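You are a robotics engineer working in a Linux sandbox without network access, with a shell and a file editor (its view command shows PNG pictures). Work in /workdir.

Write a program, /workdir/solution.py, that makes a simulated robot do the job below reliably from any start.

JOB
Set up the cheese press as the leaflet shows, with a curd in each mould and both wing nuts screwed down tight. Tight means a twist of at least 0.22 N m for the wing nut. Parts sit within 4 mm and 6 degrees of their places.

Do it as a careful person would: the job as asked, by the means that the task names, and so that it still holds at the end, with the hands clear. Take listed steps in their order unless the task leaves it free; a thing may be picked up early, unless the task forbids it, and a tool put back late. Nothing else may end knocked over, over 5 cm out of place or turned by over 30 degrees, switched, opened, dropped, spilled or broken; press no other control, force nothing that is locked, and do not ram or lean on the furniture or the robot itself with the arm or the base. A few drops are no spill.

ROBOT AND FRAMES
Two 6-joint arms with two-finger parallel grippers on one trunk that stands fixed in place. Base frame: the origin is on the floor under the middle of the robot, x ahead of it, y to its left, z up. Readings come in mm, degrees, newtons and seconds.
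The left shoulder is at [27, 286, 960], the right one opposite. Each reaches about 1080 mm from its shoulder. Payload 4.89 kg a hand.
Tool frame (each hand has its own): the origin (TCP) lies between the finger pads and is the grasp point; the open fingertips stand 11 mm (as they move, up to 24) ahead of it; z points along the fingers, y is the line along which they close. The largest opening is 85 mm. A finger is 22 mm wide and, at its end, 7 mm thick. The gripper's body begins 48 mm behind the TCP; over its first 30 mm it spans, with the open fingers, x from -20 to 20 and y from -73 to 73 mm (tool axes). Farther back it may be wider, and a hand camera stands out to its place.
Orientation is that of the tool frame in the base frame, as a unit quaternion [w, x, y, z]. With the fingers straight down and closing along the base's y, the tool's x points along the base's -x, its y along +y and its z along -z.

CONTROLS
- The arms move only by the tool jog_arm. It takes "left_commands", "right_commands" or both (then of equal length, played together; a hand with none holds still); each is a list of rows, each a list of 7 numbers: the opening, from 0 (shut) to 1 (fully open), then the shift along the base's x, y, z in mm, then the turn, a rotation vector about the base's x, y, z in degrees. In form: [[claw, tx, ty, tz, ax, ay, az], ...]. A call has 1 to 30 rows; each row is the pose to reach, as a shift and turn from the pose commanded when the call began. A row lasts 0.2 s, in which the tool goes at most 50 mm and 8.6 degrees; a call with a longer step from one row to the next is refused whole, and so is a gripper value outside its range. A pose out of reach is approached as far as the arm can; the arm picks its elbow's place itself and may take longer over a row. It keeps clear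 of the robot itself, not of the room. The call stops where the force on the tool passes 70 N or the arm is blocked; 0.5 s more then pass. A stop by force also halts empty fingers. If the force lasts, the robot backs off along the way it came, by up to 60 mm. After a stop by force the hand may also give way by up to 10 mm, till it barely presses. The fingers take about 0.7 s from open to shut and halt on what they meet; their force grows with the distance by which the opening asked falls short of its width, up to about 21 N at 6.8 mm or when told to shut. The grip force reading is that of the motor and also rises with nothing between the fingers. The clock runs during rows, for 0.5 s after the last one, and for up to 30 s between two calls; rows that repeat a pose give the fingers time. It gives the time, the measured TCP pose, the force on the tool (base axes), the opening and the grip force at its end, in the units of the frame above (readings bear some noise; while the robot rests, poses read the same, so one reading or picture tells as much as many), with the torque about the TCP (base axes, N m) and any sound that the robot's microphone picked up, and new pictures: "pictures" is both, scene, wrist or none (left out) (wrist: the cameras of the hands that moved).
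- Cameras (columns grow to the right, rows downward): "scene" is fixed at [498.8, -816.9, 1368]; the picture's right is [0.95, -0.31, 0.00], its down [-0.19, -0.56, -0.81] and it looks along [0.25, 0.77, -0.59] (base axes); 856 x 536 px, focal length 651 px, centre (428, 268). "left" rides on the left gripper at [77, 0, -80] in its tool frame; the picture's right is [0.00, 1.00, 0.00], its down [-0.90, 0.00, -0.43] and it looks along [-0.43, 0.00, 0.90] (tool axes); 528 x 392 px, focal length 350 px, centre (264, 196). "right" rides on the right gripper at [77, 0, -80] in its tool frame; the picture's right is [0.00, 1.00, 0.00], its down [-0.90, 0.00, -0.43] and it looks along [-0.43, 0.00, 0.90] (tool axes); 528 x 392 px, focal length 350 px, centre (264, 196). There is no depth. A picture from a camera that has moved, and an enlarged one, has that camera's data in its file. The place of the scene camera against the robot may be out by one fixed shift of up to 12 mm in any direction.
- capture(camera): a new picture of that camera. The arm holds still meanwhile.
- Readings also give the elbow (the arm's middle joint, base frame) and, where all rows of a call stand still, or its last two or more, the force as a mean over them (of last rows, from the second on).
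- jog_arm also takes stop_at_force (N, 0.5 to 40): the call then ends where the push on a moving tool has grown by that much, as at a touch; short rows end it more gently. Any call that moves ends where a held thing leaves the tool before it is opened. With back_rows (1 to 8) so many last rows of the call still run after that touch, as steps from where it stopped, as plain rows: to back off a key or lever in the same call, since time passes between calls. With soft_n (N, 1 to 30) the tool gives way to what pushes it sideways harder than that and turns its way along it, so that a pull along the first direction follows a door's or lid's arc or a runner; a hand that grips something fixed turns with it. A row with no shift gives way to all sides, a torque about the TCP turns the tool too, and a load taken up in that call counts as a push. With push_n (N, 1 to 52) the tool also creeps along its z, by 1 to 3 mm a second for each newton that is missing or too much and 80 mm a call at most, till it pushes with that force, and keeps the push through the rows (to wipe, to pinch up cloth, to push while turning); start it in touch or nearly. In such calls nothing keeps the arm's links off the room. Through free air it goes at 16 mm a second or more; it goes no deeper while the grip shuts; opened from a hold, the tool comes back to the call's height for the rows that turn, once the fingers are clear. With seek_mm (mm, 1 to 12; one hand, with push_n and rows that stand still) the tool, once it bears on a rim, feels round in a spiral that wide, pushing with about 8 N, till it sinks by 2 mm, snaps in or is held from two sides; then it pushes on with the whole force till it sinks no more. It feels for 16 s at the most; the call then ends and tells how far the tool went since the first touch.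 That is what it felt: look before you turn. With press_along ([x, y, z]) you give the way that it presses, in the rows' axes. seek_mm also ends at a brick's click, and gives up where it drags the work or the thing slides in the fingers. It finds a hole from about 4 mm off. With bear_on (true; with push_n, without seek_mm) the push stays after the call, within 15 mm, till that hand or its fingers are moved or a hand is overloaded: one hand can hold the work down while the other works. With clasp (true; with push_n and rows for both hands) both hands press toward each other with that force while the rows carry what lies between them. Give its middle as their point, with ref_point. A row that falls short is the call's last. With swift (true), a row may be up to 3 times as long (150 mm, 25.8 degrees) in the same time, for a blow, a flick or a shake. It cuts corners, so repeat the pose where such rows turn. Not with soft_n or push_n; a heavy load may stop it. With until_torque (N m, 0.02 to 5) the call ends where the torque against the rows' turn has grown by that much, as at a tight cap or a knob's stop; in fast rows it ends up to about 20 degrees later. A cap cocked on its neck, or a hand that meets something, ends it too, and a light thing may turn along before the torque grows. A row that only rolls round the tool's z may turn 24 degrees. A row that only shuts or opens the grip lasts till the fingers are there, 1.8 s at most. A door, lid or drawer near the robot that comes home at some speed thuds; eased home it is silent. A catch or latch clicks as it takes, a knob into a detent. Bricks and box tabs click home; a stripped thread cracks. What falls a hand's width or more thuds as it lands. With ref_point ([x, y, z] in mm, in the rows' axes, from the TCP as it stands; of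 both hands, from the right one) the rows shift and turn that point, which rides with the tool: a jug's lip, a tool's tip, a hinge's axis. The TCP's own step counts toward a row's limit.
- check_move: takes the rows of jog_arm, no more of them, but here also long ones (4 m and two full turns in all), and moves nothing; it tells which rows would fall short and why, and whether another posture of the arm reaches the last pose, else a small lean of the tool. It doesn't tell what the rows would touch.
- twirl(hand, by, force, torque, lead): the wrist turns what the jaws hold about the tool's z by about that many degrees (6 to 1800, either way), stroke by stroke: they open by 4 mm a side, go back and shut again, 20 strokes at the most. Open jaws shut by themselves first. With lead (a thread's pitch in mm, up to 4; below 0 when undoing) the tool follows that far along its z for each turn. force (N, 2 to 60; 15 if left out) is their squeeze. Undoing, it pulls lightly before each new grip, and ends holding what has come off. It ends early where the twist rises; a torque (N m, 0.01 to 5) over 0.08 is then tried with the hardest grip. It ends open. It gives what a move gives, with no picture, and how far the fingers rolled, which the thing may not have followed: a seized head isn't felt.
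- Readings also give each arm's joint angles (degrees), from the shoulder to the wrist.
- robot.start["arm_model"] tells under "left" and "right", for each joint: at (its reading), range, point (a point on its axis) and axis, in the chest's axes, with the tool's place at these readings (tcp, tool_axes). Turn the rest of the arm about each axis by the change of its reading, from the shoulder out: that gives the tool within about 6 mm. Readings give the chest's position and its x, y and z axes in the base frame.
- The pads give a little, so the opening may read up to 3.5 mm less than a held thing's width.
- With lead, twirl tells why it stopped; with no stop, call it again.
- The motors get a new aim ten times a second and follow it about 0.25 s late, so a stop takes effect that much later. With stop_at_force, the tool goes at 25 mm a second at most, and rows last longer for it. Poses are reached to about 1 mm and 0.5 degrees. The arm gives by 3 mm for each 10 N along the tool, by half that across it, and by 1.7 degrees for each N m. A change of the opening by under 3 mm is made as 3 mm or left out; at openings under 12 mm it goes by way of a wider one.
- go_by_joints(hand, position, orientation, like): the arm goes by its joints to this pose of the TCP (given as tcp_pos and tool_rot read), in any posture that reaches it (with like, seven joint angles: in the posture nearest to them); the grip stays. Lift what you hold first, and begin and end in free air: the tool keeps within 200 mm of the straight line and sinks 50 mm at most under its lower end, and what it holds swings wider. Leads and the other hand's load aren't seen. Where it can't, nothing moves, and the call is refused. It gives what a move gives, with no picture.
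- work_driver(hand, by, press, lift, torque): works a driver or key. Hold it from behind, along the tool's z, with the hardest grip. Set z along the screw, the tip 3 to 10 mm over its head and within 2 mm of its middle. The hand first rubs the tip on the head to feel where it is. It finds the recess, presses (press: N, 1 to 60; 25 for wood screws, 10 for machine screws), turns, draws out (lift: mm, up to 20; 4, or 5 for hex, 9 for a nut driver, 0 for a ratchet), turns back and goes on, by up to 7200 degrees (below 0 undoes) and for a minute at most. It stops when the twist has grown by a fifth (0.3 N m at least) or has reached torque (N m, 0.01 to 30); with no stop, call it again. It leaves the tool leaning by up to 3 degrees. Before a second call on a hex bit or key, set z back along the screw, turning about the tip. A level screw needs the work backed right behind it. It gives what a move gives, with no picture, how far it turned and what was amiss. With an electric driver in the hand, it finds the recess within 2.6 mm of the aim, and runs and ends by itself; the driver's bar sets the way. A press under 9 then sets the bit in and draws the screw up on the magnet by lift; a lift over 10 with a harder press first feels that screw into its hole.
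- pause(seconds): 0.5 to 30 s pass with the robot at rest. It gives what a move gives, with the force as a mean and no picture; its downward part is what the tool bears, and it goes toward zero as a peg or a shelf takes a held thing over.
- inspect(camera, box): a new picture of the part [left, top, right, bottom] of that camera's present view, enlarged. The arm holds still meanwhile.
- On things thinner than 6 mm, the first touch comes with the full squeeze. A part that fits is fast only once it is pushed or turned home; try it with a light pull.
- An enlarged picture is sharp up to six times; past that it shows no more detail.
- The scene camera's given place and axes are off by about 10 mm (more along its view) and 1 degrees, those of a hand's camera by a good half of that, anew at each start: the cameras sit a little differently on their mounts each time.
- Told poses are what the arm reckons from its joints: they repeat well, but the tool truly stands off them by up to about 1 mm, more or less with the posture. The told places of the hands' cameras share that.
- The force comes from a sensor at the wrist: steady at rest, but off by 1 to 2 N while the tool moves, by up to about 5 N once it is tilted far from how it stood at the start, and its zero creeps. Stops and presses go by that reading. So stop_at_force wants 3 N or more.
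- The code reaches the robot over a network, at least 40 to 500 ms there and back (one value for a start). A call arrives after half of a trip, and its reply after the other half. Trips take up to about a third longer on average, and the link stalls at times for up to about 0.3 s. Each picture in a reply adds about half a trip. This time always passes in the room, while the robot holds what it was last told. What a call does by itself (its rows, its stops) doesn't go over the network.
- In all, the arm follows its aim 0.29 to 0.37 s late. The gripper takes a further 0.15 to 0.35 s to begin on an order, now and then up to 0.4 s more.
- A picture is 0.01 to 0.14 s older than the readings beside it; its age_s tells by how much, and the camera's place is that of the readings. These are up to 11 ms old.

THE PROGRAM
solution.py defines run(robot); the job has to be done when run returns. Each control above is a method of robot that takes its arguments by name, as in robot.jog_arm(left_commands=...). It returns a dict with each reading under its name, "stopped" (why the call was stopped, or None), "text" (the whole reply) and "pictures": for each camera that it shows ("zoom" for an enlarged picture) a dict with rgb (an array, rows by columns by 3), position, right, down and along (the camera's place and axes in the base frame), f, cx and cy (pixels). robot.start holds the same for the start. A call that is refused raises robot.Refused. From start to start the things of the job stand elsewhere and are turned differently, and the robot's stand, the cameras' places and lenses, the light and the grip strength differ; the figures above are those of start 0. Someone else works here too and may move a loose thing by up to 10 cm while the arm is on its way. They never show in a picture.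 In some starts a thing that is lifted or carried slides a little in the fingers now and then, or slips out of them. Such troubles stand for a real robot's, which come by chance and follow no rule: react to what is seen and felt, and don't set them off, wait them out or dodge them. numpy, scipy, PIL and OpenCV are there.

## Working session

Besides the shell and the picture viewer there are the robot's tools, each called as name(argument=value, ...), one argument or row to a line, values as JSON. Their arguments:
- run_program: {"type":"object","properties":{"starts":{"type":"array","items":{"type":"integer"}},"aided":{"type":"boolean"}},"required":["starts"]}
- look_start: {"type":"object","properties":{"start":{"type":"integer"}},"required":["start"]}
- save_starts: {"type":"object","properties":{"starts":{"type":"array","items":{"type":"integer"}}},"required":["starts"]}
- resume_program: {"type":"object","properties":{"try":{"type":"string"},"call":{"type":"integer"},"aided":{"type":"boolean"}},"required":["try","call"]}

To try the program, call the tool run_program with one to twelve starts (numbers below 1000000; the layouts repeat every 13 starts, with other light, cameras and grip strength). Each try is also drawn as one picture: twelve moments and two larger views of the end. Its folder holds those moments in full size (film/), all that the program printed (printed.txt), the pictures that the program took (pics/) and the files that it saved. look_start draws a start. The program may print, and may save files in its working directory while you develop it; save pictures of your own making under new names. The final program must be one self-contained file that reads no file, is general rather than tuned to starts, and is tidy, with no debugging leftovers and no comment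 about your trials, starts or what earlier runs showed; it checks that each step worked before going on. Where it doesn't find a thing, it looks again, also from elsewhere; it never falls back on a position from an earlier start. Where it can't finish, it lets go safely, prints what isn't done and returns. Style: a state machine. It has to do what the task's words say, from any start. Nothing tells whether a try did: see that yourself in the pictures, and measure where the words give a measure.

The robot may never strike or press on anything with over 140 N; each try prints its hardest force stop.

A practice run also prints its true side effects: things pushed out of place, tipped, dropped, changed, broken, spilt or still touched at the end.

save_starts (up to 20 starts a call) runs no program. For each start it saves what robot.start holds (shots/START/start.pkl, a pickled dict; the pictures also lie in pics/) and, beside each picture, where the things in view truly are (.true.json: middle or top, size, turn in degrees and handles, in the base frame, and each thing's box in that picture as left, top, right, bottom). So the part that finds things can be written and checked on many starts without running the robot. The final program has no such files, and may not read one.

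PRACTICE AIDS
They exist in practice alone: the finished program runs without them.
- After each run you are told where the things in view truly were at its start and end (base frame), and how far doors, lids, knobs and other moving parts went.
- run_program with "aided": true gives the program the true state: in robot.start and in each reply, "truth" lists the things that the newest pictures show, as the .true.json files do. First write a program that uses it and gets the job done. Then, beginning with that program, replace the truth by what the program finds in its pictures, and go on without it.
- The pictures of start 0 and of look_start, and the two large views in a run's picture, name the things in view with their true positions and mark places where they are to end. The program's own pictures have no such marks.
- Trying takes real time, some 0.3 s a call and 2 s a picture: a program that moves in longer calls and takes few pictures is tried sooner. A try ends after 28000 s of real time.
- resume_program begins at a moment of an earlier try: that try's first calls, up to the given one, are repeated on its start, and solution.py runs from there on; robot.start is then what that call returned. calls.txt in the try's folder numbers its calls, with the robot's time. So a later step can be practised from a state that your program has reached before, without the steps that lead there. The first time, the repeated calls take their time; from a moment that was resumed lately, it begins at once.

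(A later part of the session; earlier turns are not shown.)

```bash
cd /workdir/dev; cat c_kind.py
```

```text
class Pinch:
    """A place where a thing can be gripped: the point between the pads, the width there, how far the fingertips may
    pass that point, the leans about the closing line, and the ways of that line as turns from the thing's y."""

    def __init__(self, point, width, depths, leans=(0,), turns=(0,), axis=Z, cost=0.0):
        self.point, self.width = np.array(point, float), width
        options = grid(depths, leans, turns)
        rotations = turn(options[:, 2:] * axis) @ turn(options[:, 1:2] * Y) @ DOWN
        self.tools = pose(rotations, self.point - (pad_tip(width) - options[:, :1]) * rotations[:, :, 2])
        self.costs = cost + (max(depths) - options[:, 0]) / 3


def both_ways(low, high):
    leans = np.arange(low, high + 1, 10.0)
    return np.unique(np.r_[leans, -leans])


class Kind:
    """What is known of one sort of thing: its looks, where it can be gripped, and the ways it comes to rest. The
    common ones (lying) and the rare ones (tumbled) are pairs of a tilt and a roll about its own axis."""

    def __init__(self, name, shape, colour, count=1, pinches=(), yaw_step=None, lying=(), tumbled=(), tips=(),
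                 blur=2.5, reversible=False):
        self.name, self.shape, self.colour, self.count, self.pinches = name, shape, colour, count, pinches
        self.yaw_step, self.lying, self.tumbled, self.tips = yaw_step, list(lying), list(tumbled), tips
        self.blur, self.reversible = blur, reversible
        self.round = yaw_step is None
        self.spins = pose(turn(np.arange(0.0, 360, 15 if self.round else 180)[:, None] * Z))
        self.surface = np.vstack([solid.surface(max(5.0, solid.half.max() / 12)) for solid in shape.solids])
        convex = ConvexHull(self.surface)
        self.hull, self.faces = self.surface[convex.vertices], np.unique(convex.equations.round(4), axis=0)
        self.height = shape.points[:, 2].max()
        self.middle = np.array([0, 0, self.height / 2])
        self.radius = np.linalg.norm(shape.points[:, :2], axis=1).max()
        self.bar = name.endswith("bar")

    def turned(self, a, b):
        """The angle between two poses, as far as it shows."""
        vector = shortest_turn(a[:3, 2], b[:3, 2]) if self.round else turn_vector(b[:3, :3] @ a[:3, :3].T)
        return np.linalg.norm(vector)

    def rests(self, outward, thorough):
        """The turns in which it may be found; at the board's edge it may also be tipped outward."""
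        yaws = np.zeros(1) if self.round else np.arange(0.0, 180, self.yaw_step)
        upright = turn(yaws[:, None] * Z)
        out = [upright] + [turn(tip * np.cross(Z, side)) @ upright for tip in self.tips for side in outward]
        headings = turn(np.arange(0.0, 360, 15)[:, None] * Z)
        out += [headings @ turn(lean * X) @ turn(roll * Z) for lean, roll in self.lying + thorough * self.tumbled]
        return np.concatenate(out)

    def balls(self, place):
        """Small balls that cover it at a place."""
        points = self.surface[np.unique(np.round(self.surface / max(8.0, self.radius / 9)), axis=0, return_index=True)[1]]
        return np.c_[apply(place, points), np.full(len(points), 2.0)]


PADS = pad_shape()
BOARD = Kind("board", board_shape(), "blue", yaw_step=2)
LEAFLET = Kind("leaflet", leaflet_shape(), "white", yaw_step=2, blur=5)
POST = Kind("post", post_shape(), "steel")
BASE = Kind("base", base_shape(), "wood", 1, [Pinch((POST_X, 0, 178), 8, [21], turns=(90, 270))], yaw_step=6, blur=5)
PAN = Kind("pan", pan_shape(), "white", 1,
           [Pinch((0, 0, 9.5), 9.6, (4.5, 3, 1.5, 0, -2, -4.5), both_ways(0, 50), [90]), Pinch((0, 0, 9), 59, (6, 3), cost=3)],
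           yaw_step=7.5, tips=(10, 20), blur=3)
MOULD = Kind("mould", mould_shape(), "white", 2,
             [Pinch((0, 0, 46), 51, [10], both_ways(0, 30)), Pinch((0, 0, 32), 51, [9], both_ways(40, 140))],
             lying=[(90, 0)], tumbled=[(20, 0), (70, 0)], tips=[20], reversible=True)
CURD = Kind("curd", curd_shape(), "cream", 2,
            [Pinch((0, 0, 41), 42, [7], both_ways(0, 20)), Pinch((0, 0, 26), 42, [8], both_ways(30, 140))],
            lying=[(90, 0)], tumbled=[(20, 0), (70, 0)], tips=[20], reversible=True)
FOLLOWER = Kind("follower", follower_shape(), "wood", 2,
                [Pinch((0, 0, 29), 22, (9, 6), both_ways(0, 90)), Pinch((0, 0, 6.5), 43, (5, 3), both_ways(50, 180), cost=2)],
                tumbled=[(20, 0), (45, 0), (90, 0), (113, 0), (180, 0)], tips=(18, 30), blur=2)
WOODEN_BAR = Kind("wooden bar", bar_shape(36, 14), "wood", 1, [Pinch((-24, 0, 7), 36, (7, 4))], yaw_step=5, blur=4)
SPRING = Kind("spring", spring_shape(), "steel", 2,
              [Pinch((0, 0, 20), 19.4, (9, 5), both_ways(0, 30)), Pinch((0, 0, 16), 19.4, (6, 4, 2.5), both_ways(40, 140))],
              lying=[(90, 0)], tumbled=[(30, 0), (65, 0)], blur=2, reversible=True)
RED_BAR = Kind("red bar", bar_shape(26, 12), "red", 1, [Pinch((-24, 0, 6), 26, (7, 4))], yaw_step=5, blur=4)
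NUT = Kind("wing nut", nut_shape(), "brass", 2,
           [Pinch((0, 0, 18), WING_SPAN, (10, 6), both_ways(0, 50), [90]),
            Pinch((0, 0, 7), 18.6, (4.5, 2), both_ways(0, 50), cost=2)]
           + [Pinch((11 * k, 0, 12), 24, depths, k * leans, (90, -90), X, cost) for k in (-1, 1) for depths, leans, cost
              in (((5.5, 4), both_ways(0, 50), 2), ((9, 7), np.r_[60:81:10], 3))],
           yaw_step=15, lying=[(90, 0), (90, -22), (90, 22), (120, 0)], blur=2,
           tumbled=[(lean, roll) for lean in (65, 85, 105) for roll in (-50, -25, 0, 25, 50)] + [(180, 0)])
PARTS = (RED_BAR, WOODEN_BAR, PAN, MOULD, CURD, NUT, SPRING, FOLLOWER)


class Thing:
    """One thing of the job and where it was last seen."""

    def __init__(self, kind, place, score=1.0, support=1.0):
        self.kind, self.place, self.score, self.support = kind, place, score, support

    @property
    def middle(self):
        return apply(self.place, self.kind.middle)

    def solids(self):
        return [solid.moved(self.place) for solid in self.kind.shape.solids]

    def covers(self, points):
        """Whether points lie over or under a thing that takes up that part of the table."""
        if self.kind is BASE:
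            return np.zeros(len(points), bool)
        outline = ConvexHull(apply(self.place, self.kind.hull)[:, :2]).equations
        return np.all(points[:, :2] @ outline[:, :2].T + outline[:, 2] < 2, axis=1)

    def encloses(self, points):
        """Whether points lie in the thing's body; that of the base is its slab."""
        if self.kind is BASE:
            return self.solids()[0].distance(points) < 0
        return np.all(apply(inverse(self.place), points) @ self.kind.faces[:, :3].T + self.kind.faces[:, 3] < 0, axis=1)
```

```bash
cd /workdir/dev; cat d_view.py
```

```text
# ---------------------------------------------------------------- pictures and edge fitting

MOUNT = pose(turn(-25.44 * Y) @ turn(90 * Z), (77, 0, -80))


# Bounds on ln(red / green), ln(green / blue) and brightness, after the colour cast is taken out.
COLOURS = {
    "blue": ((-0.5, -0.12), (-0.5, -0.08), (25, 220)),
    "wood": ((0.06, 0.48), (0.17, 0.68), (45, 300)),
    "white": ((-0.08, 0.07), (-0.08, 0.15), (90, 300)),
    "cream": ((-0.05, 0.12), (0.05, 0.5), (80, 300)),
    "red": ((0.55, 3.0), (-0.3, 0.4), (25, 220)),
    "brass": ((-0.05, 0.6), (0.55, 4.0), (25, 300)),
    "steel": ((-0.12, 0.14), (-0.13, 0.14), (0, 170)),
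}


class Camera:
    """How a camera truly sits, as a correction to its told pose, and the gains that undo its colour cast."""

    def __init__(self):
        self.fix, self.gain = np.eye(4), np.ones(3)

    def balance(self, views):
        """Sets the gains so that the blue board and the wooden table get their usual hues."""
        pixels = np.vstack([view.rgb[::4, ::4].reshape(-1, 3) for view in views]).astype(float)
        red, blue = pixels[:, 0], pixels[:, 2]
        board, table = pixels[(blue > 1.25 * red) & (blue > 50)], pixels[(red > 1.5 * blue) & (red > 150)]
        if min(len(board), len(table)) > 100:
            gain = np.sqrt((64, 88, 120) / np.median(board, 0) * (205, 160, 100) / np.median(table, 0))
            self.gain = gain / gain.mean()


def sample(image, pixels):
    return cv2.remap(image, np.ascontiguousarray(pixels, np.float32), None, cv2.INTER_LINEAR)


class View:
    """One picture, with the tool pose and opening at which a hand camera took it."""

    def __init__(self, picture, camera, opening=None):
        self.rgb, self.camera = picture["rgb"], camera
        self.f, self.centre = picture["f"], np.array([picture["cx"], picture["cy"]]) - 0.5
        axes = np.array([picture["right"], picture["down"], picture["along"]], float).T
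        self.told = pose(Rotation.from_matrix(axes).as_matrix(), picture["position"])
        self.tool = self.told @ inverse(MOUNT)
        self.size = np.array(self.rgb.shape[1::-1])
        self.gripper = [] if opening is None else [solid.moved(self.tool) for solid in finger_solids(opening)]
        self.cache = {}

    @property
    def place(self):
        return self.told @ self.camera.fix

    @property
    def eye(self):
        return self.place[:3, 3]

    def project(self, points):
        """Pixels and depths of points in the base frame."""
        place = self.place
        local = (points - place[:3, 3]) @ place[:3, :3]
        depth = np.maximum(local[..., 2], 1.0)
        return self.centre + self.f * local[..., :2] / depth[..., None], depth

    def sweep(self, points, shifts):
        """Pixels of every point under every shift."""
        place = self.place
        points, shifts = np.float32((points - place[:3, 3]) @ place[:3, :3]), np.float32(shifts @ place[:3, :3])
        x, y, depth = (points[:, k] + shifts[:, k, None] for k in range(3))
        scale = np.float32(self.f) / np.maximum(depth, 1)
        return cv2.merge([x * scale + np.float32(self.centre[0]), y * scale + np.float32(self.centre[1])])

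    def inside(self, pixels, border=2):
        return np.all((pixels >= border) & (pixels <= self.size - 1 - border), axis=-1)

    def blurred(self, sigma):
        sigma = 0.7 * 1.6 ** max(0, round(np.log(sigma / 0.7) / np.log(1.6)))
        if sigma not in self.cache:
            self.cache[sigma] = cv2.GaussianBlur(self.rgb.astype(np.float32), (0, 0), sigma)
        return self.cache[sigma]

    def free(self):
        """A picture that is 1 where the gripper is not in the way."""
        if "free" not in self.cache:
            spots = np.stack(np.meshgrid(*(np.arange(1.5, n, 4) for n in self.size)), -1)
            rays = np.dstack([(spots - self.centre) / self.f, np.ones(spots.shape[:2])]).reshape(-1, 3)
            covered = hidden(apply(self.place, 200 * rays), self.eye, self.gripper, 2.0).reshape(spots.shape[:2])
            self.cache["free"] = cv2.resize(1 - covered.astype(np.float32), tuple(self.size))
        return self.cache["free"]

    def tint(self, colour):
        """A picture of how well each pixel has that colour, from 0 to 1."""
        if colour not in self.cache:
            red, green, blue = np.moveaxis(self.blurred(0.7) * self.camera.gain.astype(np.float32) + 8, 2, 0)
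            values = np.log(red / green), np.log(green / blue), (red + green + blue) / 3
            self.cache[colour] = np.prod([np.clip(0.5 + np.minimum(v - low, high - v) / soft, 0, 1) for v, (low, high), soft
                                          in zip(values, COLOURS[colour], (0.05, 0.06, 30))], axis=0)
        return self.cache[colour]

    def grain(self, blur):
        """A smaller picture of which way the edges run within blur pixels (as a doubled angle), and its scale."""
        level = max(0, round(np.log(blur / 1.6) / np.log(1.5)))
        if ("grain", level) not in self.cache:
            scale = 1.5 ** -int(level)
            small = cv2.resize(self.blurred(0.7), None, fx=scale, fy=scale, interpolation=cv2.INTER_AREA)
            across, down = (cv2.Sobel(np.log(small + 30), -1, k, 1 - k, scale=1 / 8) for k in (1, 0))
            xx, yy, xy = ((a * b).sum(2) for a, b in ((across, across), (down, down), (across, down)))
            field = np.dstack([xx - yy, 2 * xy]) / (xx + yy + 0.07 ** 2)[..., None]
            self.cache["grain", level] = 1.3 * cv2.GaussianBlur(field, (0, 0), 1.3), scale
        return self.cache["grain", level]

    def edge_match(self, shape, place, shifts, blur, fingers=True):
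        """For each shift of a shape: how many of its edge points lie on edges, and how many are in sight."""
        points, tangents = shape.outline(apply(inverse(place), self.eye))
        every = 1 + len(points) // 60
        points, tangents = apply(place, points[::every]), tangents[::every] @ place[:3, :3].T
        pixels, depth = self.project(points)
        x, y = unit(self.project(points + tangents)[0] - pixels).T
        field, scale = self.grain(blur * self.f / depth.mean())
        pixels = self.sweep(points, shifts)
        seen = sample(self.free(), pixels) if fingers else self.inside(pixels)
        field = sample(field, (pixels + 0.5) * scale - 0.5)
        return np.array([(field[..., 0] * seen) @ (y * y - x * x) - (field[..., 1] * seen) @ (2 * x * y), seen.sum(1)]) / len(x)

    def colour_match(self, shape, colour, place, shifts, blockers=()):
        """For each shift of a shape: how much of its skin has the colour, and how much is in sight."""
        eye = apply(inverse(place), self.eye)
        points = apply(place, shape.skin[np.sum(shape.skin_facing * unit(eye - shape.skin), 1) > 0.25])
        points = points[~hidden(points, self.eye, blockers, 1.0)]
        if not len(points):
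            return np.zeros((2, len(shifts)))
        pixels = self.sweep(points, shifts)
        seen = sample(self.free(), pixels)
        return np.array([np.sum(sample(self.tint(colour), pixels) * seen, 1), np.sum(seen, 1)])

    def outline(self, shape, place, blockers=(), fingers=True):
        """The edge points of a shape that this picture can show: points, pixels, normals and depths."""
        points, tangents = shape.outline(apply(inverse(place), self.eye))
        points, tangents = apply(place, points), tangents @ place[:3, :3].T
        pixels, depth = self.project(points)
        along = self.project(points + 0.5 * tangents)[0] - pixels
        keep = self.inside(pixels, 3) & (np.linalg.norm(along, axis=1) * depth / self.f > 0.1)
        keep[keep] = ~hidden(points[keep], self.eye, blockers, 1.0)
        if fingers:
            keep[keep] = ~hidden(points[keep], self.eye, self.gripper, 1.0)
        return points[keep], pixels[keep], unit(along[keep, ::-1] * (1, -1)), depth[keep]

    def nearest_edges(self, pixels, normals, reach):
        """Offset (pixels) and strength (0 to 1) of the best edge within reach along each normal."""
        step = reach / 6
        offsets = np.arange(-8, 9) * step
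        spots = pixels[:, None] + offsets[:, None] * normals[:, None]
        image, aside = self.blurred(0.9 * step), max(1.2, step) * normals[:, None, ::-1] * (1, -1)
        profile = sum(cv2.remap(image, (spots + k * aside).astype(np.float32), None, cv2.INTER_CUBIC,
                                borderMode=cv2.BORDER_REPLICATE) for k in (-1, 0, 1)) / 3
        slope = np.linalg.norm(profile[:, 2:] - profile[:, :-2], axis=2) * max(1.0, 0.8 / step)
        left, middle, right = slope[:, :-2], slope[:, 1:-1], slope[:, 2:]
        strength = np.where((middle >= left) & (middle > right), middle ** 2 / (middle ** 2 + 14.0 ** 2), 0)
        best = np.argmax(strength * middle ** 0.25 * np.exp(-(offsets[2:-2] / reach) ** 2), axis=1)
        pick = np.arange(len(pixels)), best
        bend = np.minimum(left[pick] - 2 * middle[pick] + right[pick], -1e-6)
        return offsets[2:-2][best] + step * np.clip(0.5 * (left[pick] - right[pick]) / bend, -1, 1), strength[pick]

    def measure(self, shape, place, reach, blockers=(), fingers=True):
        """How far (mm) each edge lies from where it is expected, and how that depends on a shift of its point."""
        points, pixels, normals, depth = self.outline(shape, place, blockers, fingers)
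        if len(points) < 4:
            return None
        pixel = np.median(depth) / self.f
        offset, strength = self.nearest_edges(pixels, normals, max(reach / pixel, 1.8))
        slant = -np.sum(normals * (pixels - self.centre), axis=1) / self.f
        gradient = np.c_[normals, slant] @ self.place[:3, :3].T
        return points, gradient, offset * depth / self.f, strength, max(reach, 1.8 * pixel), pixel


def nudge(place, step, about):
    return shifted(turned_about(place, step[3:], about), step[:3])


def motion_rows(points, gradient, about):
    """Change of each edge's offset with a shift and with a turn about a point."""
    return np.c_[gradient, np.radians(np.cross(points - about, gradient))]


def robust_step(rows, offsets, weights, reach, stiffness, pull):
    """Least squares with outliers left out and a prior: stiffness (matrix) times the step wants to be pull."""
    step = np.zeros(rows.shape[1])
    for width in (1.5, 1.0, 0.7, 0.5):
        w = weights * np.maximum(1 - ((offsets - rows @ step) / (width * reach)) ** 2, 0) ** 2
        information = (rows.T * w) @ rows + stiffness
        step = np.linalg.solve(information, (rows.T * w) @ offsets + pull)
    return step, information


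class Fit:
    """A fitted pose, the share of its edges that were found, how many were looked for, and its spread."""

    def __init__(self, place, support=0.0, count=0, spread=np.full(6, np.inf)):
        self.place, self.support, self.count, self.spread = place, support, count, spread


FREE = (20, 20, 20, 20, 20, 20)


def fit(shape, guess, views, slack=FREE, reaches=(3.0, 2.0, 1.2, 0.8), blockers=(), axes=np.eye(3)):
    """Moves a shape until its edges lie on those in the pictures. slack is how far it may stray, along axes."""
    frame = np.kron(np.eye(2), axes)
    stiffness = frame @ np.diag(1 / np.square(np.array(slack, float))) @ frame.T
    place, result = guess, Fit(guess)
    middle = shape.points.mean(0)
    for reach in reaches:
        about = apply(place, middle)
        found = [m for m in (view.measure(shape, place, reach, blockers) for view in views) if m]
        if not found:
            return Fit(place)
        rows = np.vstack([motion_rows(m[0], m[1], about) for m in found])
        offsets, strength = (np.concatenate([m[k] for m in found]) for k in (2, 3))
        window, pixel = (np.concatenate([np.full(len(m[2]), m[k]) for m in found]) for k in (4, 5))
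        strayed = np.r_[about - apply(guess, middle), turn_vector(place[:3, :3] @ guess[:3, :3].T)]
        weights = strength / (0.6 + pixel + 0.3 * reach) ** 2
        step, information = robust_step(rows, offsets, weights, window, stiffness, -stiffness @ strayed)
        place = nudge(place, step, about)
        near = np.exp(-((offsets - rows @ step) / (0.5 + 0.6 * pixel)) ** 2)
        result = Fit(place, float(np.mean(strength * near)), len(offsets), np.sqrt(np.diag(np.linalg.inv(information))))
    return result


def calibrate_on_fingers(camera, views):
    """Finds how the camera is shifted on its mount from where the open fingers show."""
    camera.fix = np.eye(4)
    shifts = grid(np.arange(-14, 15, 1.5), np.arange(-14, 15, 1.5), np.arange(-20, 21, 2.5))
    score = sum(view.edge_match(PADS, view.tool, -shifts @ view.told[:3, :3].T, 0.8, False)[0] for view in views)
    camera.fix = pose(position=shifts[np.argmax(score)])
    adjust(views, [], (2.5, 1.5, 1.0))


def adjust(views, things, reaches):
    """Fits the cameras' mounts and the places of some level things together, on the open fingers and those things."""
    cameras = list(dict.fromkeys(view.camera for view in views))
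    count = 6 * (len(cameras) + len(things))
    slack = np.array([10, 10, 10, 0.6, 0.6, 0.6] * len(cameras) + [20, 20, 20, 0.02, 0.02, 20] * len(things))
    for reach in reaches:
        parts = []
        for view in views:
            targets = [(view.measure(PADS, view.tool, reach / 2, fingers=False), 3.0, None)]
            for k, thing in enumerate(things):
                targets.append((view.measure(thing.kind.shape, thing.place, reach), 0.3, k))
            for found, weight, k in targets:
                if found:
                    points, gradient, offsets, strength, window, pixel = found
                    rows = np.zeros((len(points), count // 6, 6))
                    rows[:, cameras.index(view.camera)] = (
                        -motion_rows(points, gradient, view.eye) @ np.kron(np.eye(2), view.place[:3, :3]))
                    if k is not None:
                        rows[:, len(cameras) + k] = motion_rows(points, gradient, things[k].place[:3, 3])
                    parts.append((rows.reshape(-1, count), offsets, weight * strength / (0.3 + pixel + 0.3 * reach) ** 2,
                                  np.full(len(points), window)))
        strayed = np.concatenate([np.r_[c.fix[:3, 3], turn_vector(c.fix[:3, :3])] for c in cameras] + [np.zeros(6 * len(things))])
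        steps = robust_step(*map(np.concatenate, zip(*parts)), np.diag(slack ** -2.0), -strayed / slack ** 2)[0].reshape(-1, 6)
        for camera, step in zip(cameras, steps):
            camera.fix = camera.fix @ pose(turn(step[3:]), step[:3])
        for thing, step in zip(things, steps[len(cameras):]):
            thing.place = nudge(thing.place, step, thing.place[:3, 3])
```

```bash
cd /workdir/dev; cat e_scene.py
```

```text
# ---------------------------------------------------------------- finding things

LEAST_SCORE = 0.42
NO_SHIFT = np.zeros((1, 3))
CLOSE_REACHES = (3.0, 2.0, 1.3, 0.8, 0.6)


def colour_vote(views, colour, points):
    """The share of the pictures that show the colour at each point, and how many show the point at all."""
    votes, seen = np.zeros((2, len(points)))
    for view in views:
        pixels = np.resize(view.project(points)[0], (len(points) // 500 + 1, 500, 2))
        free = sample(view.free(), pixels).ravel()[:len(points)]
        votes += free * sample(view.tint(colour), pixels).ravel()[:len(points)]
        seen += free
    return votes / np.maximum(seen, 1), seen


def rough_board(views, height):
    """The pose of the largest blue patch on a level at that height, its x along its length, or None."""
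    xs, ys = np.arange(350.0, 1300, 4), np.arange(-750.0, 750, 4)
    blue = colour_vote(views, "blue", grid(xs, ys, [height]))[0].reshape(len(xs), len(ys)) > 0.5
    labels, count = ndimage.label(ndimage.binary_closing(ndimage.binary_opening(blue), iterations=12))
    if not count:
        return None
    rows, columns = np.nonzero(labels == 1 + np.argmax(np.bincount(labels.ravel())[1:]))
    middle, size, angle = cv2.minAreaRect(np.float32(np.c_[xs[rows], ys[columns]]))
    if max(size) < BOARD_HALF[0]:
        return None
    return flat_pose(*middle, height - BOARD_THICKNESS, wrap(angle + 90 * (size[1] > size[0]) + 90, 180) - 90)


def best_match(shape, places, shifts, views, blur):
    """Of all shifts of all places, the pose at which the shape's edges match the pictures best."""
    scores = []
    for place in places:
        edges, seen = sum(view.edge_match(shape, place, shifts, blur) for view in views)
        scores.append(edges / (seen + 0.1))
    row, column = np.unravel_index(np.argmax(scores), np.shape(scores))
    return shifted(places[row], shifts[column])


def fit_in_hand(kind, view, held, width):
    """The fit of a thing between the fingers, and whether it has slid. The farther, the clearer that has to show,
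    above all in a spring, whose coils look alike."""
    tool = view.tool
    forward = unit(np.cross(tool[:3, 1], -Z))
    axes = np.array([forward, tool[:3, 1], np.cross(forward, tool[:3, 1])]).T
    expected, pinch = tool @ held, apply(tool, (0, 0, pad_tip(width) - 7))
    places = [turned_about(expected, pitch * tool[:3, 1], pinch) for pitch in np.arange(-24, 25, 8)]
    guess = best_match(kind.shape, places, grid(np.arange(-9, 10, 1.5), [0], np.arange(-6, 19, 1.5)) @ axes.T, [view], 1.2)
    loose = 5 if kind is NUT else 1.2
    still = fit(kind.shape, expected, [view], (0.4, 0.7, 1.5, loose, 2 * loose, loose), CLOSE_REACHES[1:], (), axes)
    slid = fit(kind.shape, guess, [view], (2, 0.7, 4, loose, 6, loose), CLOSE_REACHES[1:], (), axes)
    way = np.linalg.norm(apply(slid.place, kind.middle) - apply(expected, kind.middle)) + kind.turned(expected, slid.place) / 2
    has_slid = slid.support > still.support + 0.07 + way * (0.02 if kind is SPRING else 0.002)
    return slid if has_slid else still, has_slid


def within(place, half, points):
    """Whether points lie over the rectangle of these half sizes round a level pose."""
    x, y = points[..., 0] - place[0, 3], points[..., 1] - place[1, 3]
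    return (np.abs(x * place[0, 0] + y * place[1, 0]) < half[0]) & (np.abs(x * place[0, 1] + y * place[1, 1]) < half[1])


class Scene:
    """The board, the leaflet and the loose things, as far as they are known. The board's y points away."""

    def __init__(self, board):
        self.board, self.things = Thing(BOARD, board), []

    @property
    def table(self):
        return self.board.place[2, 3]

    def all(self, kind):
        return [thing for thing in self.things if thing.kind is kind]

    def solids(self, leave_out=()):
        return [solid for thing in self.things if thing not in leave_out for solid in thing.solids()]

    def obstacles(self, leave_out=()):
        """All that a hand has to keep clear of."""
        table = block((-2000, 2000), (-2000, 2000), (-500, 0))
        slab = block(BOARD_HALF[0] * np.array([-1, 1]), BOARD_HALF[1] * np.array([-1, 1]), (0, BOARD_THICKNESS))
        return [table.moved(self.board.place), slab.moved(self.board.place)] + self.board.solids() + self.solids(leave_out)

    def ground(self, points, leave_out=None):
        """The height of the table, the board or the base under each point."""
        heights = self.table + BOARD_THICKNESS * within(self.board.place, BOARD_HALF - 1, points)
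        for base in self.all(BASE):
            if base is not leave_out:
                heights = np.where(within(base.place, BASE_HALF, points), base.place[2, 3] + BASE_TOP, heights)
        return heights

    def gap(self, kind, place, shifts=NO_SHIFT, leave_out=None):
        """How far a thing hovers over the ground, for each shift."""
        points = apply(place, kind.surface)
        points = points[points[:, 2] < points[:, 2].min() + BOARD_THICKNESS + 1]
        points = np.vstack([points[::1 + len(points) // 40], points[np.argmin(points[:, 2])]]) + shifts[:, None]
        return np.min(points[..., 2] - self.ground(points, leave_out), axis=1)

    def let_settle(self, thing):
        """Tips a thing into the nearest of the ways in which it rests, and onto the ground if it is near that."""
        place, outline = thing.place, apply(thing.place, thing.kind.hull)
        excess = min((tilt(place) - lean for lean, _ in [(0, 0), *thing.kind.lying]), key=abs)
        place = turned_about(place, excess * unit(np.cross(place[:3, 2], Z)), outline[np.argmin(outline[:, 2])])
        gap = self.gap(thing.kind, place, leave_out=thing)[0]
        thing.place = shifted(place, -gap * Z) if gap < 6 and abs(excess) > 3 else place

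    def set_top_outward(self, thing):
        """Of a lying thing whose ends look alike, the top is the end away from the board that it tipped off."""
        if thing.kind.reversible and tilt(thing.place) > 60:
            across, axis = (apply(inverse(self.board.place), p)[:2] for p in (thing.middle, thing.middle + thing.place[:3, 2]))
            if np.max(np.abs(axis) - BOARD_HALF) < np.max(np.abs(across) - BOARD_HALF):
                thing.place = turned_about(thing.place, 180 * thing.place[:3, 0], thing.middle)

    def tiles(self, kind, views, size, margin):
        """The middles of those squares, up to margin beyond the board, where the pictures show the thing's colour."""
        xs, ys = (np.arange(-half, half, size) for half in BOARD_HALF + margin)
        inner = (np.arange(8) + 0.5) * size / 8
        points = apply(self.board.place, (grid(xs, ys, [0])[:, None] + grid(inner, inner, [0])).reshape(-1, 3))
        points[:, 2] = self.ground(points) + min(kind.middle[2], BASE_TOP)
        votes, seen = colour_vote(views, kind.colour, points)
        tinted = (votes > 0.45) & (seen > 1.5)
        for thing in self.things:
            tinted &= ~thing.covers(points)
        return points.reshape(-1, 64, 3).mean(1)[tinted.reshape(-1, 64).any(1)]

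    def guesses(self, kind, views, middle, size, thorough):
        """Scores and poses of the likeliest ways in which the thing may rest in one square."""
        pixels = [view.project(middle)[0] for view in views]
        order = np.argsort([np.linalg.norm((p - v.centre) / v.size) for p, v in zip(pixels, views)])
        views = [views[k] for k in order if sample(views[k].free(), [[pixels[k]]]) > 0.5][:4]
        inner = ((np.arange(12) + 0.5) / 12 - 0.5) * size
        level = grid(inner, inner, [0]) @ self.board.place[:3, :3].T
        on_board = apply(inverse(self.board.place), middle)[:2]
        at_edge = np.abs(np.abs(on_board) - BOARD_HALF) < kind.radius + size / 2
        outward, out = (np.sign(on_board)[:, None] * self.board.place[:3, :2].T)[at_edge], []
        for rotation in kind.rests(outward, thorough) if views else ():
            place = pose(rotation, middle - rotation @ kind.middle)
            shifts = level - np.outer(self.gap(kind, place, level) - RAIL_HEIGHT * kind.bar, Z)
            place, shifts = shifted(place, shifts.mean(0)), shifts - shifts.mean(0)
            tint, seen = sum(view.colour_match(kind.shape, kind.colour, place, shifts) for view in views)
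            tint /= seen + 2
            likely = tint > 0.4
            if likely.any():
                edges, seen = sum(view.edge_match(kind.shape, place, shifts[likely], kind.blur) for view in views)
                scores = tint[likely] * edges / np.maximum(seen + 0.3, 1.5)
                out.append((scores.max(), shifted(place, shifts[likely][np.argmax(scores)])))
        return sorted(out, key=lambda guess: -guess[0])[:4]

    def refine(self, kind, guess, views, reaches, slack, leave_out=(), axes=np.eye(3)):
        """The thing fitted from a guess, scored by how much of its outline and its colour the pictures show."""
        middle = apply(guess, kind.middle)
        views = [view for view in views if view.inside(view.project(middle)[0], -view.size[0] / 5)]
        blockers = self.solids(leave_out)
        result = fit(kind.shape, guess, views, slack, reaches, blockers, axes)
        tint, seen = sum((view.colour_match(kind.shape, kind.colour, result.place, NO_SHIFT, blockers)[:, 0]
                          for view in views), np.zeros(2))
        sight = min(1.0, result.count / (0.3 * len(kind.shape.points)))
        support = result.support * min(1.0, result.count / 25)
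        return Thing(kind, result.place, result.support * sight * np.sqrt(tint / (seen + 1)), support)

    def refit(self, thing, views, slack=None, spread=12.0):
        """A known thing fitted anew, from where it was and from the best match up to spread away."""
        kind, steps = thing.kind, np.linspace(-spread, spread, 17)
        if slack is None:
            slack = (6, 6, 0.7, 0.1, 0.1, 8) if tilt(thing.place) < 1 else (6, 6, 2, 5, 5, 8)
        turns = [0] if kind.round else np.arange(-90, 90, 9) if kind is NUT else np.arange(-4, 5) * kind.yaw_step * spread / 50
        places = [thing.place @ pose(turn(angle * Z)) for angle in turns]
        guess = best_match(kind.shape, places, grid(steps, steps, [0]), views, min(kind.blur, spread / 4 + 0.5))
        old, new = (self.refine(kind, place, views, CLOSE_REACHES, slack, [thing]) for place in (thing.place, guess))
        return new if new.score > 1.04 * old.score else old

    def measure(self, thing, views, slack=None, spread=12.0):
        """Corrects the place of a known thing. Returns whether the pictures show it."""
        seen = self.refit(thing, views, slack, spread)
        if seen.score > LEAST_SCORE:
            thing.place = seen.place
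        return seen.score > LEAST_SCORE

    def is_free(self, thing):
        """Whether the thing is clear of all others that are known."""
        inside = apply(thing.place, thing.kind.middle + 0.7 * (thing.kind.hull - thing.kind.middle))
        return all(np.mean(other.encloses(inside)) < 0.15 for other in self.things if other is not thing)

    def search(self, kind, views, wanted, margin, thorough=False):
        """Adds up to so many things of a kind that the pictures show and that are not yet known."""
        size = 20 * kind.blur
        tiles = self.tiles(kind, views, size, margin)
        guesses = sorted((guess for tile in tiles for guess in self.guesses(kind, views, tile, size, thorough)),
                         key=lambda guess: -guess[0])
        tried, fits = [], []
        for score, place in guesses:
            guess = Thing(kind, place)
            if sum(np.linalg.norm(guess.middle - other) < 15 for other in tried) < 4 and self.is_free(guess):
                tried.append(guess.middle)
                level = tilt(place) < 1
                fits.append(self.refine(kind, place, views, kind.blur * np.array([1.6, 1.2, 0.8, 0.6, 0.4]),
                                        (10, 10, 6, 0.1, 0.1, 15) if level else (10, 10, 4, 6, 6, 15)))
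                fits[-1].score *= 1.0 if level else 0.95
                if len(fits) >= 4 + 4 * wanted:
                    break
        found = []
        for thing in sorted(fits, key=lambda t: -t.score):
            if len(found) < wanted and thing.score > LEAST_SCORE and self.is_free(thing):
                self.set_top_outward(thing)
                found.append(thing)
                self.things.append(thing)
        return found

    def settle(self, views):
        """Finds the base, and with it the cameras' mounts, the table's height, the board and the leaflet."""
        found = self.search(BASE, views, 1, 0)
        if not found:
            return False
        adjust(views, found, (5, 4, 3, 2, 1.5, 1))
        place = shifted(self.board.place, (found[0].place[2, 3] - BOARD_THICKNESS - self.table) * Z)
        self.board.place = fit(BOARD.shape, place, views, (20, 20, 0.01, 0.01, 0.01, 5), (12, 8, 5, 3, 2), self.solids()).place
        behind = self.board.place @ pose(position=(0, BOARD_HALF[1] + 140, 0))
        shifts = grid(np.arange(-250, 251, 8), np.arange(-60, 150, 6), [0]) @ behind[:3, :3].T
        edges, seen = sum(view.edge_match(LEAFLET.shape, behind, shifts, LEAFLET.blur) for view in views)
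        tint, skin = sum(view.colour_match(LEAFLET.shape, LEAFLET.colour, behind, shifts) for view in views)
        guess = shifted(behind, shifts[np.argmax(edges / (seen + 0.3) * tint / (skin + 2))])
        self.things.append(self.refine(LEAFLET, guess, views, (10, 8, 6, 4, 2), (20, 20, 0.01, 0.01, 0.01, 5)))
        return True
```

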